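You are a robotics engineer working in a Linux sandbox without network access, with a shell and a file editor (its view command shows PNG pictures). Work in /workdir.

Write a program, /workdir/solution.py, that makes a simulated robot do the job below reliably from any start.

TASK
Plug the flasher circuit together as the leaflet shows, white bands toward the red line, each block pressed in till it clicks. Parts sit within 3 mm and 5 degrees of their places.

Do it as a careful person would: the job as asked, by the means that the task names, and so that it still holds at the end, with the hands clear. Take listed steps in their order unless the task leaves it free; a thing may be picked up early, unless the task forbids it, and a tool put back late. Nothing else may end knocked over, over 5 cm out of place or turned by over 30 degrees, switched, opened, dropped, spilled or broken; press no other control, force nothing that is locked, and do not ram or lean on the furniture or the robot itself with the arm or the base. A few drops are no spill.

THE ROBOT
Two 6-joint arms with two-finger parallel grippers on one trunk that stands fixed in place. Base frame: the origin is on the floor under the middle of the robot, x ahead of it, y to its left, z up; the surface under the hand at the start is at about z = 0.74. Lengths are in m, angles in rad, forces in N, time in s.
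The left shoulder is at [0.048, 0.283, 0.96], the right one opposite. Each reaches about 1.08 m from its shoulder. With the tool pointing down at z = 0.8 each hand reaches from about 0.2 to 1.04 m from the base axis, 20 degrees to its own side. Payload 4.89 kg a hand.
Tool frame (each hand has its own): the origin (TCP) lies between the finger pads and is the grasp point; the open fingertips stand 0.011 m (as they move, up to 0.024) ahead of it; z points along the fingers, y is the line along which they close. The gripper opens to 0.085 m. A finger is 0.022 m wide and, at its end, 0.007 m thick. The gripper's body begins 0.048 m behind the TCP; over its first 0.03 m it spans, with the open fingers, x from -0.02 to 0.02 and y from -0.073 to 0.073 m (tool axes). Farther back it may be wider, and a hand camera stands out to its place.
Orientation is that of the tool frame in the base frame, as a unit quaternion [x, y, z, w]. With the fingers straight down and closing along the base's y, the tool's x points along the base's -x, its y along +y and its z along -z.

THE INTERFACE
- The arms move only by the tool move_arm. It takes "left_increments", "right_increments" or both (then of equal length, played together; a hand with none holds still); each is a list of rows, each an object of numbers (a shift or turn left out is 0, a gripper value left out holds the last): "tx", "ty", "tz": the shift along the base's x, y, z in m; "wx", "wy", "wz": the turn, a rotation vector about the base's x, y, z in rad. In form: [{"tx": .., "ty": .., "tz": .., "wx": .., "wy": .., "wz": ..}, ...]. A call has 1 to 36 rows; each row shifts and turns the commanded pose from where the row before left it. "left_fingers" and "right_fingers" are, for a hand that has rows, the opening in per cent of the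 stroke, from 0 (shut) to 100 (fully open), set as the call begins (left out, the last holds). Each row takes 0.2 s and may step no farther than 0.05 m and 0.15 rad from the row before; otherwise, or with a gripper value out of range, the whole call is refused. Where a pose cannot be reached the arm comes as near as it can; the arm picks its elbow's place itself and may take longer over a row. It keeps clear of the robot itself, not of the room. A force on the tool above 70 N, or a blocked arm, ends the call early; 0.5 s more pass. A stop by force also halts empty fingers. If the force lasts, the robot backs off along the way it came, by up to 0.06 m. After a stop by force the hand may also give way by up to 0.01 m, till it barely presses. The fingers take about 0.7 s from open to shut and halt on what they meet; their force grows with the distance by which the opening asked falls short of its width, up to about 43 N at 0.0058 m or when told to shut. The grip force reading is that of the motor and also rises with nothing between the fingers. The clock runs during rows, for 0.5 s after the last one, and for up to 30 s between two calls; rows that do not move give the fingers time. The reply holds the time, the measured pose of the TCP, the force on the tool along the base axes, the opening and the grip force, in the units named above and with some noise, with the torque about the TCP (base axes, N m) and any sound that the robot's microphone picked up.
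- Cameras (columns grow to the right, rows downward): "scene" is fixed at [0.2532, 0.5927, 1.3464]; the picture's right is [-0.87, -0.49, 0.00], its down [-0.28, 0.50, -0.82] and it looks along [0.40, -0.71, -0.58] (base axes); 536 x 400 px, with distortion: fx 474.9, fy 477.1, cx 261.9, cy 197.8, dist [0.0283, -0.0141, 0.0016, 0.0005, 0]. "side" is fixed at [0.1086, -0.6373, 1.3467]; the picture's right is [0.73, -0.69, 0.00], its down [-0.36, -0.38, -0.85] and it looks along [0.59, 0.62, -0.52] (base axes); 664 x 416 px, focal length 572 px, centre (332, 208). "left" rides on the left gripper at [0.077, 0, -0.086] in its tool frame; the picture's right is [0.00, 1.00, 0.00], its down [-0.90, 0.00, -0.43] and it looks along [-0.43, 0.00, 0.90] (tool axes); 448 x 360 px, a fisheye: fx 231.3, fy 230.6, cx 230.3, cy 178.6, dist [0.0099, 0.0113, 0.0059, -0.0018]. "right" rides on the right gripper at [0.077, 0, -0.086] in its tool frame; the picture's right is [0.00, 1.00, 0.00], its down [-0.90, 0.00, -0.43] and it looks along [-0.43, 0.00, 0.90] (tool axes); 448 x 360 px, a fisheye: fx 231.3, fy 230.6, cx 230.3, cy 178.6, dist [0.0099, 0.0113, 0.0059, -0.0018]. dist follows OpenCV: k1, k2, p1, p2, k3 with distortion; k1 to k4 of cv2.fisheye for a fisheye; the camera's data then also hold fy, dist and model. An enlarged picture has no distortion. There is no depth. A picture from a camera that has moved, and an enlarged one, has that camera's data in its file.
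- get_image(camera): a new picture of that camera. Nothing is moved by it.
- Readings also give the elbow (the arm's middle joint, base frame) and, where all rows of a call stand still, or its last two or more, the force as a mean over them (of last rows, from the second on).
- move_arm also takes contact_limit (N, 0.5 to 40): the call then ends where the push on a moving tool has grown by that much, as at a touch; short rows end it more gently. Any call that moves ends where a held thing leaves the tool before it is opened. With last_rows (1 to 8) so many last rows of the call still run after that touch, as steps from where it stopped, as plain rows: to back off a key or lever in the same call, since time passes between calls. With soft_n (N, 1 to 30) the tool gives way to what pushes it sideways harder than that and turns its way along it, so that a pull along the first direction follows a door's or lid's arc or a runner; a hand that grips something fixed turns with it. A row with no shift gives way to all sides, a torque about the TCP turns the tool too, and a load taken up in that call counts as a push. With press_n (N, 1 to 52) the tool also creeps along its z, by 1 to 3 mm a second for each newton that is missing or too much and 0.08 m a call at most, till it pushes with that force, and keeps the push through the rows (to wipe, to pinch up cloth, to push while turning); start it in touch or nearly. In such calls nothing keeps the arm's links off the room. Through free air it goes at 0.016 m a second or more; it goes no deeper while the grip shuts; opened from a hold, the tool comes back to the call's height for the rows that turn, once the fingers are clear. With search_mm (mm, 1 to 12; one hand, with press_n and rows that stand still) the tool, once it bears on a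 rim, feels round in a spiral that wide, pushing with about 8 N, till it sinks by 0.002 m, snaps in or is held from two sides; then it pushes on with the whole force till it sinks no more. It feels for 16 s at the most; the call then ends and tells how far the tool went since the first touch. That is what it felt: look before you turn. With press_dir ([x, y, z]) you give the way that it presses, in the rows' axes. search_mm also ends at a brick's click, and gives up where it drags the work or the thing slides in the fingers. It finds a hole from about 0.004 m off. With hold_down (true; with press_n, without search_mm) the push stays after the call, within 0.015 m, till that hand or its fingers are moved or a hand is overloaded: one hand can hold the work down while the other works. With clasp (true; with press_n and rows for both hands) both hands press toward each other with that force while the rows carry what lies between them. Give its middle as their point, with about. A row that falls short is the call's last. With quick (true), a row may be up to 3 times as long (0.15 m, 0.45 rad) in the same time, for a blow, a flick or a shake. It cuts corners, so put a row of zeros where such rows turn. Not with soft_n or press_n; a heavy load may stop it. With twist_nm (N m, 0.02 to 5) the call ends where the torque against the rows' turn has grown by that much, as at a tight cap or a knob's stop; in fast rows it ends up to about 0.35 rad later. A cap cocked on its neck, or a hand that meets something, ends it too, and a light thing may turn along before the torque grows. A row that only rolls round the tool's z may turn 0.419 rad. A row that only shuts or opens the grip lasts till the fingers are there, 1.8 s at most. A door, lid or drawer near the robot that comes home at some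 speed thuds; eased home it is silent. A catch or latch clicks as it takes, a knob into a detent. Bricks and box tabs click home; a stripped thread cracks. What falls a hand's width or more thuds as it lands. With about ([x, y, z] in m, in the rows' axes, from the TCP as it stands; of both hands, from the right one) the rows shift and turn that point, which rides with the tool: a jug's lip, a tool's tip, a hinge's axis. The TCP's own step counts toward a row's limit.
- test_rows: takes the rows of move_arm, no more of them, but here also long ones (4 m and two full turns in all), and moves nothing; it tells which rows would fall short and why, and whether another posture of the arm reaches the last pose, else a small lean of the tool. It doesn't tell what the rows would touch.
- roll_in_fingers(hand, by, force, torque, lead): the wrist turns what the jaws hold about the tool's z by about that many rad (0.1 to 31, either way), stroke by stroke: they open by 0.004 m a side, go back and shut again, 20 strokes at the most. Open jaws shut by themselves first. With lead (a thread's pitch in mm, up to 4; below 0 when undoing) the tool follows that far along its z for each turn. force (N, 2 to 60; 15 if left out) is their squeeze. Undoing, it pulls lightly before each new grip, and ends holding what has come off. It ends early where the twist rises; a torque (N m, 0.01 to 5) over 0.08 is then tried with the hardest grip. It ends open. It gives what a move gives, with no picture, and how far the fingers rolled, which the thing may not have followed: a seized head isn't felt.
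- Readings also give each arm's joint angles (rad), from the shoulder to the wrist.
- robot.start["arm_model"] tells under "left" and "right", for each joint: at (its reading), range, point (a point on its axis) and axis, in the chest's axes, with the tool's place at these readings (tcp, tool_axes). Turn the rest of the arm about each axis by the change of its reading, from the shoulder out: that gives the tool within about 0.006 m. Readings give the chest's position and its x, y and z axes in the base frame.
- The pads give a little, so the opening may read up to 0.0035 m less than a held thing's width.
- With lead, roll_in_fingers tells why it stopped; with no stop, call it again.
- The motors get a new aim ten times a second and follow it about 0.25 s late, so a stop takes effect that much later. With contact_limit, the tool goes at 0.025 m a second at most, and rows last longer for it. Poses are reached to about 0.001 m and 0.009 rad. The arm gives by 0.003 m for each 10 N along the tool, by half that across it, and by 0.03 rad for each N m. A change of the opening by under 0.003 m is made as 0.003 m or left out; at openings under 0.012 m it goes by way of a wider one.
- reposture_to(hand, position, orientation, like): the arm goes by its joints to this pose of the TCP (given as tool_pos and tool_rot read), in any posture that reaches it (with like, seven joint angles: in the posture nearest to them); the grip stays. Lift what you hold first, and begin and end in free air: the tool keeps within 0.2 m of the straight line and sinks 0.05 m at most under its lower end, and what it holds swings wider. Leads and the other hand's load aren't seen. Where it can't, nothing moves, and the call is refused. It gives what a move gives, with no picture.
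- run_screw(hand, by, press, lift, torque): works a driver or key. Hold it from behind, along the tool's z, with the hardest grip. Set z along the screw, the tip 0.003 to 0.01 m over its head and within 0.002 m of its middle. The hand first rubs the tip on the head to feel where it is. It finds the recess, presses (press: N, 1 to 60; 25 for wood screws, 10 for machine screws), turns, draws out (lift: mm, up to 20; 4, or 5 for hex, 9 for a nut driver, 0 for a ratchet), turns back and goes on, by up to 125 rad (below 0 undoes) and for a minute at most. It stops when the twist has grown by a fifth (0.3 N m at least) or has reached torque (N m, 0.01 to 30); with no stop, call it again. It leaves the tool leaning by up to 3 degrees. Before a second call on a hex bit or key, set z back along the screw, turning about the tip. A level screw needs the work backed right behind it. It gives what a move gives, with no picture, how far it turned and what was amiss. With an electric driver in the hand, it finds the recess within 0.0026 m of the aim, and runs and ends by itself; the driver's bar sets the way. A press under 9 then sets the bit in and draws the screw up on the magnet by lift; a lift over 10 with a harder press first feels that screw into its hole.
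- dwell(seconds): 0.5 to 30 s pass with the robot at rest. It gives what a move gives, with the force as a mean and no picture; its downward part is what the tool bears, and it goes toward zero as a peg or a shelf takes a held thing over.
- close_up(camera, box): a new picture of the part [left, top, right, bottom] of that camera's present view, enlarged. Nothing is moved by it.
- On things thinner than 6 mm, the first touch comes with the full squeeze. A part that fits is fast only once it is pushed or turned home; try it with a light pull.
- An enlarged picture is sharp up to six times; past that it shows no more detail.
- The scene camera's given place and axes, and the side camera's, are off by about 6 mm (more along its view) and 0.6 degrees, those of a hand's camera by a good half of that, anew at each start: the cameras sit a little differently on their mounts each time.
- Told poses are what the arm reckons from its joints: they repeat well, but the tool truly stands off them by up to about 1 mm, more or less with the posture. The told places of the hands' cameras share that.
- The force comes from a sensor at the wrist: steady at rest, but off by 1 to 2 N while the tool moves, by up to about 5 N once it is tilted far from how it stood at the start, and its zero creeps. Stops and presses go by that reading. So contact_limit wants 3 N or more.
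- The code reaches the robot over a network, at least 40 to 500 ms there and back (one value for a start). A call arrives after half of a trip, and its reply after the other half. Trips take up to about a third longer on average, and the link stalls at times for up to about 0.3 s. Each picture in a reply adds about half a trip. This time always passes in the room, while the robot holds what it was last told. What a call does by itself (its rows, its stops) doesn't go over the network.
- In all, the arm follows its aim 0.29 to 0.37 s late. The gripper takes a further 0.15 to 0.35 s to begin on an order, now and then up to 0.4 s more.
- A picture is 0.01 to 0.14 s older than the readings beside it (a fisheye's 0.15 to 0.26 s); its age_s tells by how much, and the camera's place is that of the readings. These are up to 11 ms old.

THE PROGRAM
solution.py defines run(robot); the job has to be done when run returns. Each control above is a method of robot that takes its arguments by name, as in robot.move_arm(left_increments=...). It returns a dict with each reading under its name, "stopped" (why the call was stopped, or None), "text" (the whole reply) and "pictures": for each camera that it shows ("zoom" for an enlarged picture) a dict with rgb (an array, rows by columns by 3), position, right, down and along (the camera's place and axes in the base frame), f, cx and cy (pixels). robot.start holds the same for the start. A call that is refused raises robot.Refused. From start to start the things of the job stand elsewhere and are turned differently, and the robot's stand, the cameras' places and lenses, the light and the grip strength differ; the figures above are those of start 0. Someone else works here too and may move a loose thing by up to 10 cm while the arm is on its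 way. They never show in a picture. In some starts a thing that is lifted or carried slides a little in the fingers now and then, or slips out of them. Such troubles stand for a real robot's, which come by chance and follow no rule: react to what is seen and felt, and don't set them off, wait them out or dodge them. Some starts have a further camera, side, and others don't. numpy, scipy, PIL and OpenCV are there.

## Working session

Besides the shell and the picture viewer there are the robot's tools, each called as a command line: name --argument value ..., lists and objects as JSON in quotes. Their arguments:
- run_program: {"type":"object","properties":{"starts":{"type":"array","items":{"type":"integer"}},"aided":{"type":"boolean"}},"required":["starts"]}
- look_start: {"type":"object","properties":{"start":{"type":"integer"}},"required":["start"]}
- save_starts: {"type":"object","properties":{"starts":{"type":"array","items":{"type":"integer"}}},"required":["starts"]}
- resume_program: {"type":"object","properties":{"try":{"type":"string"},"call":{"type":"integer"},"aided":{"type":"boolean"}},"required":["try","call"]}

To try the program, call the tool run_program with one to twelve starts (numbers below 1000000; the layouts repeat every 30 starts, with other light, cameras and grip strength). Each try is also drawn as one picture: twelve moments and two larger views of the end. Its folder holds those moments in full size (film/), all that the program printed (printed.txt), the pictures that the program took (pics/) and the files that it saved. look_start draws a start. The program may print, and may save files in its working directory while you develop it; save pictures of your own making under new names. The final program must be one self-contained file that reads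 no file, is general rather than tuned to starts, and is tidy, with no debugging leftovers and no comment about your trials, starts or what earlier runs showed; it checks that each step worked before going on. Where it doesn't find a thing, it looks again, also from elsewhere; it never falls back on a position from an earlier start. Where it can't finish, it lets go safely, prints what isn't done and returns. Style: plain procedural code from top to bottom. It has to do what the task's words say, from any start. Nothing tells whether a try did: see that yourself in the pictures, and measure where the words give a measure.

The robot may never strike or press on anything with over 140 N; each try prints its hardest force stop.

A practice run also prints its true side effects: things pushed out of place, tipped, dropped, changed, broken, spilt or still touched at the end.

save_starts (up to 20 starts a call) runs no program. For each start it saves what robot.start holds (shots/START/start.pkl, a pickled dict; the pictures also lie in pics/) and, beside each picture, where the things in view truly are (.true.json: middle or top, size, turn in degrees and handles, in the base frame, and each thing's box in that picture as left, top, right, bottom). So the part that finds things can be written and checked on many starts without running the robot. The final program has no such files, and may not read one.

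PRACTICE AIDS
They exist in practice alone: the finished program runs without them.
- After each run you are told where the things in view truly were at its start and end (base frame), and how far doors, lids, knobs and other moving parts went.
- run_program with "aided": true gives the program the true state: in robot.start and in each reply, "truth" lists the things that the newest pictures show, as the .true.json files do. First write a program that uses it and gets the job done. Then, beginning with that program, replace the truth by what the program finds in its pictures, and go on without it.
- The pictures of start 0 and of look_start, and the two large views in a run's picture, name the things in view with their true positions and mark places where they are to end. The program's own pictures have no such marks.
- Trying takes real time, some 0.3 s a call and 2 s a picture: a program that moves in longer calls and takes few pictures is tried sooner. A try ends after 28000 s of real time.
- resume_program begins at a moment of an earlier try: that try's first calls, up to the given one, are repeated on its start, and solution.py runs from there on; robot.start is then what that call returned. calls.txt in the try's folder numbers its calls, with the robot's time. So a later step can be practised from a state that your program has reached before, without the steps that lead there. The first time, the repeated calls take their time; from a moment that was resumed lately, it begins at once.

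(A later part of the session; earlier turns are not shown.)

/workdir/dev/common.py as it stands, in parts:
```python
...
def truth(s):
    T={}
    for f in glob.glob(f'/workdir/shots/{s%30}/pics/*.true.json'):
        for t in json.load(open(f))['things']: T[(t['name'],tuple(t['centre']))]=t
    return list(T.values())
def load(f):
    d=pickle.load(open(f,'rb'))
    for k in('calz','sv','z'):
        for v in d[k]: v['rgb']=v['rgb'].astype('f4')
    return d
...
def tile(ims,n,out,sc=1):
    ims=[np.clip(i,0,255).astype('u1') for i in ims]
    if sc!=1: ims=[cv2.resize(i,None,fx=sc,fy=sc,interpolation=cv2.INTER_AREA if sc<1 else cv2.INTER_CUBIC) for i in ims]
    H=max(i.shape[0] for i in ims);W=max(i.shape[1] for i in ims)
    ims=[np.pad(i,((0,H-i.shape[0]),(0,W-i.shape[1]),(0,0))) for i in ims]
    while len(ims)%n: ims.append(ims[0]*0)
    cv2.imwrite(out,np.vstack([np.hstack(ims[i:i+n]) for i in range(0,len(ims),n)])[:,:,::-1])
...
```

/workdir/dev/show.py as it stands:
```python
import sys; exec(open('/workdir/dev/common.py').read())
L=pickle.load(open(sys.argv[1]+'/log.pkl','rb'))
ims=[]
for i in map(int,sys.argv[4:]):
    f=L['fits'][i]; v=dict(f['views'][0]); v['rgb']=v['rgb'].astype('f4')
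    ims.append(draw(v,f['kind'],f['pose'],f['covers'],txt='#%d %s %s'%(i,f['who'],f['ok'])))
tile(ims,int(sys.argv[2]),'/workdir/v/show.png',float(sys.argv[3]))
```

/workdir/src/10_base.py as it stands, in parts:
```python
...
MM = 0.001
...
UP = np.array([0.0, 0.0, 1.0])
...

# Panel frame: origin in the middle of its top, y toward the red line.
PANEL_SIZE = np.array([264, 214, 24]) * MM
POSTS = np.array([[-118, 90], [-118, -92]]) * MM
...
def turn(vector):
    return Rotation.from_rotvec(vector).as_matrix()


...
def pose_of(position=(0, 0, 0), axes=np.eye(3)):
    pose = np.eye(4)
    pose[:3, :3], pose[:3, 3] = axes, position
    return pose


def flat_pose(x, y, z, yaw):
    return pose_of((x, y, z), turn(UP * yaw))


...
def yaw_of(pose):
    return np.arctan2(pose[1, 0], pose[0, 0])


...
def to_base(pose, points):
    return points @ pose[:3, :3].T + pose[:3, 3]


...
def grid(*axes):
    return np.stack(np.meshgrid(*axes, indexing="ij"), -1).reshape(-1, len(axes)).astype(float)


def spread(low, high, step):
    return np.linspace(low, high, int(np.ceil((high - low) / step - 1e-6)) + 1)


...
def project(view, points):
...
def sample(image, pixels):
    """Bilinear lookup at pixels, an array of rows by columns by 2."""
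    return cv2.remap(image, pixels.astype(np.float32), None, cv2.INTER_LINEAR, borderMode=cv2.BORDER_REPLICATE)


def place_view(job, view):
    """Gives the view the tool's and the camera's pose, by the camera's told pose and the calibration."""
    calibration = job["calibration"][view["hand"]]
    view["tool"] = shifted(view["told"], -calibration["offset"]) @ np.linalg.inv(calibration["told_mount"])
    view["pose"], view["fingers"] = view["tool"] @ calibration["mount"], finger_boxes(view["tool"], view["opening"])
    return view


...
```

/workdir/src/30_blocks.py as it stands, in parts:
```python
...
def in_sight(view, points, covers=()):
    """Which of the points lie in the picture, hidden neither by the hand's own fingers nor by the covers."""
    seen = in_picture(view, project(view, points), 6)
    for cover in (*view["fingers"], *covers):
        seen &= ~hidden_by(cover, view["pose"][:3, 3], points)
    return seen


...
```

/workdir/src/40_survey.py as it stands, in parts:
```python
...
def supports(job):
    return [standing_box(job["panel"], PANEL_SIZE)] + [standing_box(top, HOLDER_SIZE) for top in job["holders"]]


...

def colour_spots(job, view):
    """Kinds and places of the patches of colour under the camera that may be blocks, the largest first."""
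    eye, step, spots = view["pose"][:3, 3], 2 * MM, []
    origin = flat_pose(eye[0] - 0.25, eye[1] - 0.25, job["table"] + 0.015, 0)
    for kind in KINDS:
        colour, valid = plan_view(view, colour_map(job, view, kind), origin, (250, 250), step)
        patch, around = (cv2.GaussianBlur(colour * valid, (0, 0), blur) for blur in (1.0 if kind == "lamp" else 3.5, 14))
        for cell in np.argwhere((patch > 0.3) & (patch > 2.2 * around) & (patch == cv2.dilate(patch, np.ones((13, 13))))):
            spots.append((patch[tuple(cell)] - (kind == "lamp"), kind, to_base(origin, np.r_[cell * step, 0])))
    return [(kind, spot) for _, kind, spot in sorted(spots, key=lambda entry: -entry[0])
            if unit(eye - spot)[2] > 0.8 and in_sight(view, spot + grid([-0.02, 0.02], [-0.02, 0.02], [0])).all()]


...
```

View /workdir/v/a.png

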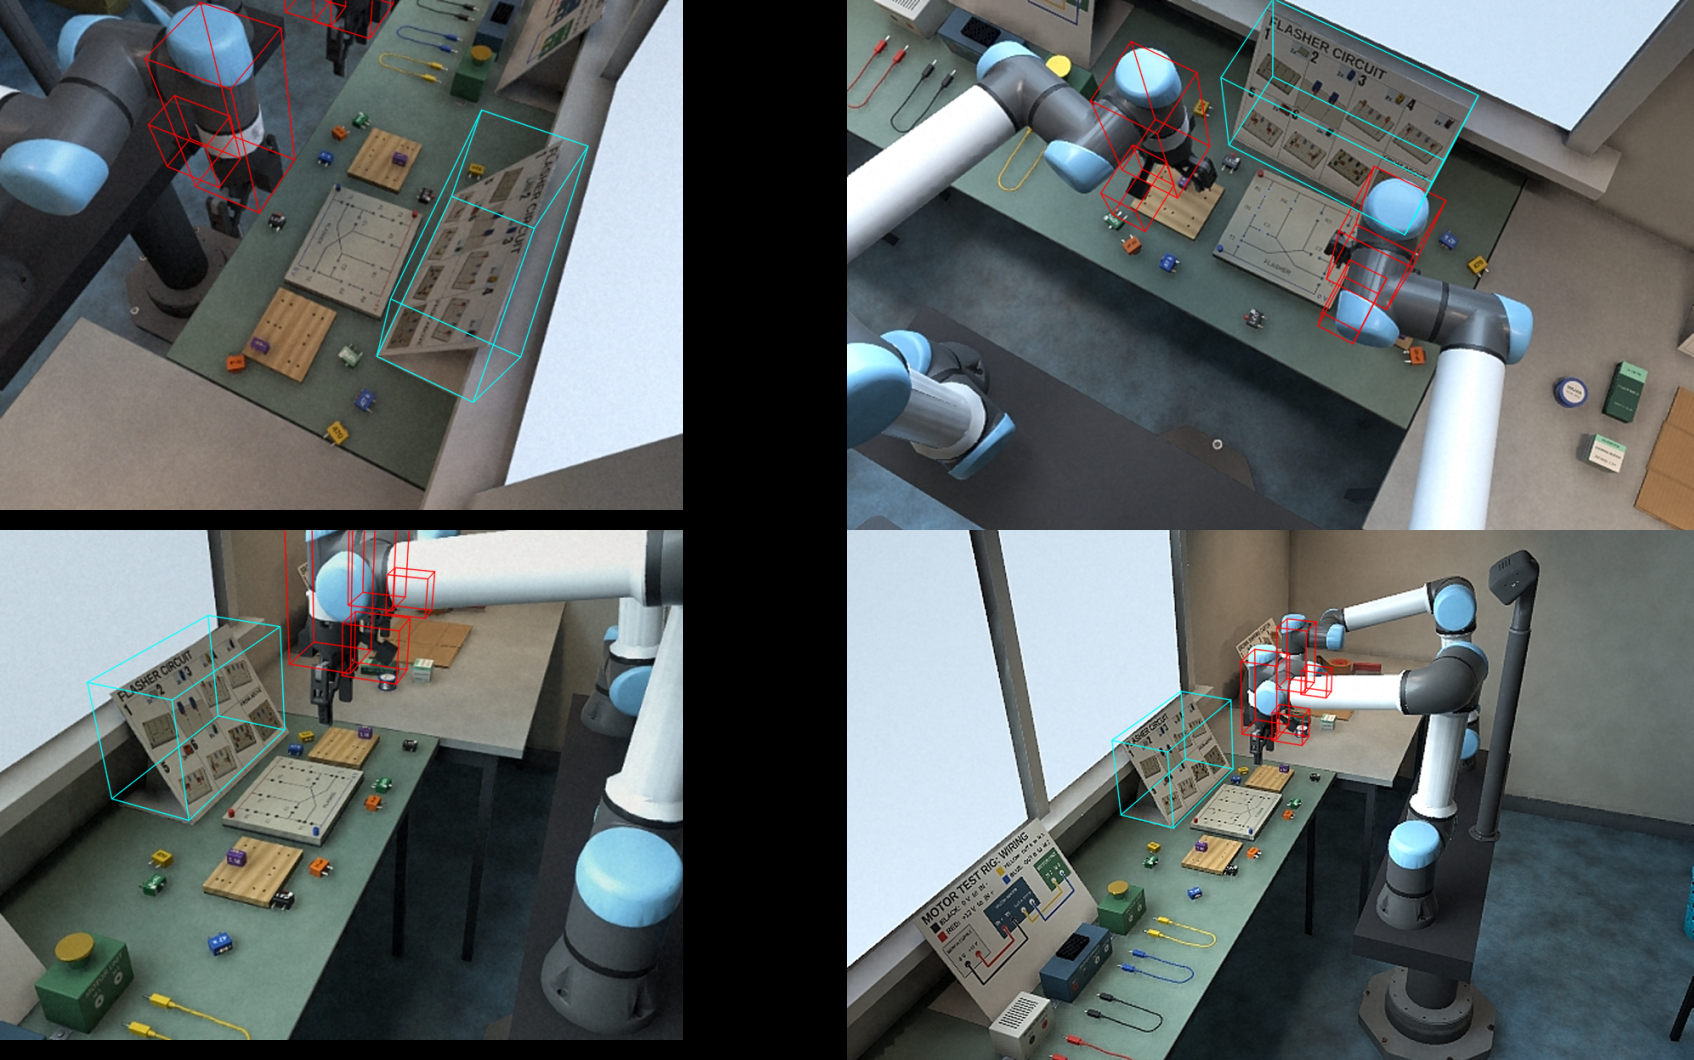

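```bash
cd /workdir && python3 - <<'P'
def sub(f,a,b):
    s=open(f).read(); assert s.count(a)==1,(f,a,s.count(a)); open(f,'w').write(s.replace(a,b))
sub('src/10_base.py','''
# Panel frame:''','''# Boxes round the wrist and the camera: middle and half sizes in the tool's frame.
WRIST = np.array([[0, 0, -175, 48, 48, 100], [70, 0, -100, 42, 28, 40]]) * MM
# The leaflet is a card that leans back from its foot.
CARD_WIDTH, CARD_HEIGHT, CARD_LEAN = 0.42, 0.31, 0.5

# Panel frame:''')
sub('src/40_survey.py','''def colour_spots(job, view):''','''def find_leaflet(job, views):
    """Notes the leaflet as a box, from the edge that its foot makes with the green mat behind the panel."""
    step, best = 4 * MM, 0.0
    ahead, aside, count = spread(0.1, 0.3, 2 * MM), spread(-0.4, 0.4, step), round(CARD_WIDTH / step)
    images = [cv2.GaussianBlur(view["rgb"] / job["white"][view["hand"]], (0, 0), 0.8) for view in views]
    greens = [np.float32((image[..., 1] - image[..., 0]) / (image.mean(-1) + 6)) for image in images]
    for yaw in np.radians(np.arange(-21, 22, 1.5)):
        origin = flat_pose(*job["panel"][:2, 3], job["table"], yaw)
        points = to_base(origin, grid(ahead, aside, [0]))
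        total, seen_by = np.zeros((2, len(ahead), len(aside)))
        for view, green in zip(views, greens):
            seen = in_sight(view, points, supports(job)[:1]).reshape(total.shape)
            total += seen * sample(green, project(view, points).reshape(*total.shape, 2))
            seen_by += seen
        mean, seen = total / np.maximum(seen_by, 1), np.minimum(seen_by[:-4], seen_by[4:]) > 0
        edge = seen * (np.clip((mean[:-4] - mean[4:]) / 0.2, 0, 1) - 0.25)
        sums = np.cumsum(edge, 1)
        _, score, _, (column, row) = cv2.minMaxLoc((sums[:, count:] - sums[:, :-count]) / count)
        if score > max(best, 0.12):
            foot = origin @ pose_of((ahead[row + 2], aside[column] + (CARD_WIDTH + step) / 2, 0), turn((0, CARD_LEAN, 0)))
            half = np.array([0.1, CARD_WIDTH, CARD_HEIGHT]) / 2
            best, job["leaflet"] = score, (foot @ pose_of(half * [1, 0, 1]), half)
    return best


def colour_spots(job, view):''')
P
cat > dev/t18.py <<'P'
exec(open('dev/common.py').read())
J=pickle.load(open('/tmp/J.pkl','rb')); ims=[]
def wire(im,v,box,col,sc=1):
    c=grid([-1],[-1,1],[-1,1])*box[1]
    for i,j in itertools.combinations(range(4),2):
        if (c[i]!=c[j]).sum()==1:
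            u=project(v,to_base(box[0],np.linspace(c[i],c[j],12)))*sc
            cv2.polylines(im,[np.int32(u*16)],False,col,1,cv2.LINE_AA,4)
for s,(job,d) in J.items():
    job['holders']=[]; vs=[place_view(job,v) for v in d['sv']]
    t0=time.time(); sc=find_leaflet(job,vs); B,h=job['leaflet']; foot=to_base(B,-h*[1,0,1])
    t=[t for t in truth(s) if t['name']=='leaflet']
    tr=t and (t[0]['centre'][:2]+turn(UP*np.radians(t[0]['yaw']))[:2,1]*-0.0965,t[0]['yaw']+90)
    print(s,len(vs),round(sc,2),foot,np.degrees(yaw_of(B)).round(1),tr,round(time.time()-t0,1))
    v=min(vs,key=lambda v:np.linalg.norm(v['pose'][:2,3]-foot[:2]-[0,0.15])); im=v['rgb'].clip(0,255).astype('u1').copy(); wire(im,v,job['leaflet'],(255,0,0)); ims.append(im)
tile(ims,4,'v/a.png',0.9)
P
python3 dev/t18.py
```

```text
3 8 0.51 [ 0.8204 -0.0766  0.7398] 1.5 [] 4.6
4 8 0.44 [0.8035 0.0272 0.7403] -6.0 [] 5.1
9 8 0.48 [ 0.8098 -0.0682  0.7399] 0.0 [] 4.7
12 8 0.4 [ 0.8182 -0.0085  0.7408] -3.0 (array([ 0.8176, -0.0049]), -3.0) 4.5
19 8 0.43 [0.761  0.0547 0.7399] -1.5 (array([0.7605, 0.0557]), -1.0) 4.5
22 8 0.42 [ 0.821  -0.029   0.7393] 0.0 [] 4.5
28 8 0.38 [0.7649 0.0746 0.7403] 4.5 (array([0.7629, 0.0756]), 5.0) 5.1
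11 8 0.44 [0.771  0.0253 0.74  ] 0.0 (array([0.7705, 0.025 ]), 0.0) 5.4
0 8 0.46 [ 0.8189 -0.0916  0.7404] 1.5 [] 4.9
14 8 0.52 [0.9077 0.04   0.7402] 1.5 [] 5.3
```

View /workdir/v/a.png

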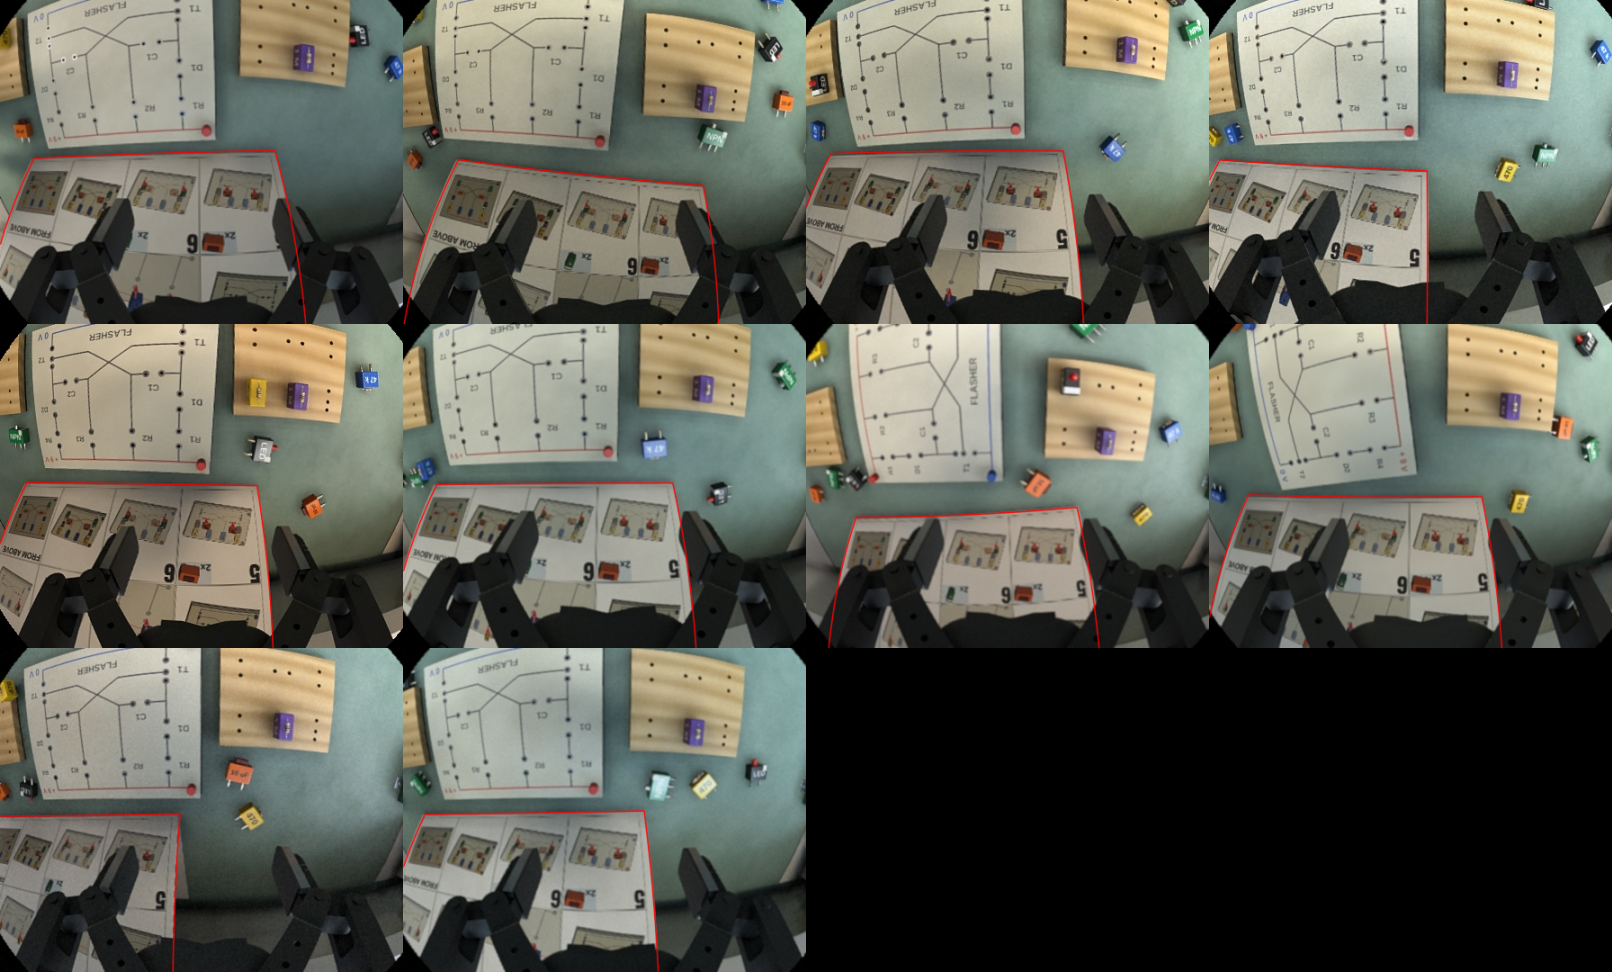

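```bash
cd /workdir && python3 dev/show.py runs/013_start28 3 1 78 79 80 83 86 93; sed -n '/^\[7[6-9] /,/^\[20[0-9] /p' runs/013_start14/trace.txt | cut -c1-150 | grep -v "panel True" | head -60
```

```text
[76 160]  fit#15 identify blue right ok [59.96, 40.54, 0.78, 1.0, 0.89] [60.0, 31.0] [636.0, -279.0, 749.0] up [-0.0, -1.0, 0.0]
[76 160] survey ['blue', 'blue', 'capacitor', 'capacitor', 'lamp', 'lamp', 'purple', 'purple', 'transistor', 'transistor', 'yellow', 'yellow'] 2
[79 168]  fit#16 identify blue left ok [59.85, 43.13, 0.82, 0.96, 0.89] [60.0, 37.0] [623.0, 245.0, 749.0] up [-0.0, -1.0, -0.0]
[80 168] GRASP ('blue', 'left', 'ends', [0.0, 0.0, 18.5], 44.0)
[84 178]  fit#17 pick_up blue left ok [68.61, 57.71, 0.88, 0.99, 0.92] [131.0, 72.0] d [-0.6, 1.4, -0.4] [-0.5, -0.2, -0.3]
[90 189]   move left {} [0.6238, 0.2447, 0.8708] [0.5, -0.2, -0.1] 0.0 heard None stopped in row 4 (left hand): the held thing left the tool; the comm
[90 190] HAND_OVER False [0.0, 0.0853] [[0.5, -0.2, -0.1], [0.0, -0.1, 0.3]]
[100 206]  fit#18 identify yellow left NO [12.88, 23.97, 0.33, 0.74, -1.0] [13.0, 13.0] [747.0, 605.0, 764.0] up [0.0, 0.0, 1.0]
[114 231]  fit#19 identify blue right NO [8.83, 15.99, 0.22, 0.52, 0.52] [9.0, 8.0] [777.0, -566.0, 749.0] up [0.0, -1.0, 0.0]
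[115 231]  fit#20 identify blue right NO [6.4, 15.93, 0.22, 0.49, 0.49] [6.0, 3.0] [748.0, -574.0, 749.0] up [-0.0, -1.0, -0.0]
[118 239]  fit#21 identify blue right NO [11.49, 25.84, 0.36, 0.74, 0.04] [11.0, 9.0] [495.0, -310.0, 749.0] up [-0.0, -1.0, -0.0]
[118 239] survey ['blue', 'capacitor', 'capacitor', 'lamp', 'lamp', 'purple', 'purple', 'transistor', 'transistor', 'yellow', 'yellow'] 2
[120 244]  fit#22 identify blue right ok [72.15, 49.84, 0.9, 0.9, 0.85] [72.0, 40.0] [636.0, -279.0, 749.0] up [0.0, -1.0, -0.0]
[122 244]  fit#23 identify blue right NO [4.15, 15.65, 0.41, 0.46, -1.0] [4.0, 4.0] [517.0, -306.0, 764.0] up [-0.0, -0.0, 1.0]
[122 244] GRASP ('blue', 'right', 'ends', [0.0, 0.0, 18.5], 44.0)
[126 255]  fit#24 pick_up blue right ok [71.74, 55.15, 0.76, 0.81, 0.97] [143.0, 74.0] d [0.2, 0.5, 0.2] [0.8, 0.1, -0.1]
[135 273]  fit#25 measure_held blue right ok [56.15, 41.49, 0.73, 0.78, 0.79] [56.0, 40.0] hold [-0.1, 0.4, 19.3] [0.0, 2.5, -0.0]
[142 286]  fit#26 hand_over blue left ok [25.49, 37.1, 0.72, 0.73, -1.0] [25.0] d [-0.6, -0.8, -0.7] [0.0, 0.0, -0.0]
[148 296]  fit#27 measure_held blue right ok [63.4, 52.92, 0.87, 0.7, 0.86] [63.0, 13.0] hold [-1.3, 0.2, 17.5] [0.0, -0.4, 0.0]
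[153 308]  fit#28 measure_held blue left ok [42.9, 41.95, 0.72, 0.97, -1.0] [43.0] hold [-1.3, -0.2, 19.0] [-0.0, -0.4, 0.0]
[156 310]  fit#29 measure_held blue left ok [44.91, 43.55, 0.76, 0.97, -1.0] [45.0] hold [-1.3, -0.3, 18.8] [-0.0, -0.4, 0.0]
[159 313]   move left {'press_n': 22.0, 'press_dir': [0.0, 0.0, -1.0]} [0.8257, 0.0901, 0.7942] [-3.5, 5.1, 22.2] 0.0181 heard snap None
[159 316] PRESS True [0.5, 0.3, -0.0]
[164 324]  fit#30 is_seated blue left ok [49.46, 52.85, 0.75, 0.97, -1.0] [49.0] d [0.4, 0.3, -0.2] [-0.0, 0.0, 0.4]
[164 324] PLUG True ['R2']
[167 327]  fit#31 identify blue left NO [9.43, 14.67, 0.21, 0.91, -1.0] [9.0, 9.0] [502.0, 88.0, 764.0] up [0.0, 0.0, 1.0]
[168 327]  fit#32 identify blue left ok [62.23, 41.86, 0.83, 1.0, 0.95] [62.0, 28.0] [617.0, 249.0, 749.0] up [0.0, -1.0, -0.0]
[173 335]  fit#33 identify lamp left NO [19.42, 14.63, 0.21, 0.94, 0.53] [19.0, 17.0] [970.0, 227.0, 756.0] up [-1.0, 0.0, -0.0]
[174 335]  fit#34 identify lamp left NO [15.24, 28.59, 0.26, 0.8, 0.21] [15.0, 3.0] [973.0, 184.0, 749.0] up [-0.0, 1.0, -0.0]
[177 342]  fit#35 identify transistor left NO [13.87, 4.99, 0.08, 0.8, 0.54] [14.0, 11.0] [840.0, 586.0, 759.0] up [1.0, -0.0, -0.0]
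[180 348]  fit#36 identify transistor left NO [20.64, 10.05, 0.08, 0.85, -1.0] [21.0, 17.0] [844.0, 593.0, 764.0] up [0.0, 0.0, 1.0]
[181 348]  fit#37 identify yellow left NO [6.4, 12.78, 0.22, 0.61, 0.32] [6.0, 3.0] [744.0, 671.0, 749.0] up [0.0, -1.0, 0.0]
[182 348]  fit#38 identify yellow left NO [4.35, 13.81, 0.18, 0.46, 0.59] [4.0, 4.0] [746.0, 609.0, 756.0] up [-1.0, -0.0, 0.0]
[195 377] survey ['blue', 'capacitor', 'capacitor', 'lamp', 'lamp', 'purple', 'purple', 'transistor', 'transistor', 'yellow', 'yellow'] 2
[198 384]  fit#39 identify blue left ok [58.34, 40.14, 0.76, 0.99, 0.92] [58.0, 38.0] [616.0, 249.0, 749.0] up [-0.0, -1.0, -0.0]
[199 384] GRASP ('blue', 'left', 'ends', [0.0, 0.0, 18.5], 44.0)
[203 392]  fit#40 pick_up blue left ok [60.53, 50.97, 0.78, 0.98, 0.91] [119.0, 73.0] d [-0.2, 0.8, -0.5] [-0.2, -1.4, 0.3]
```

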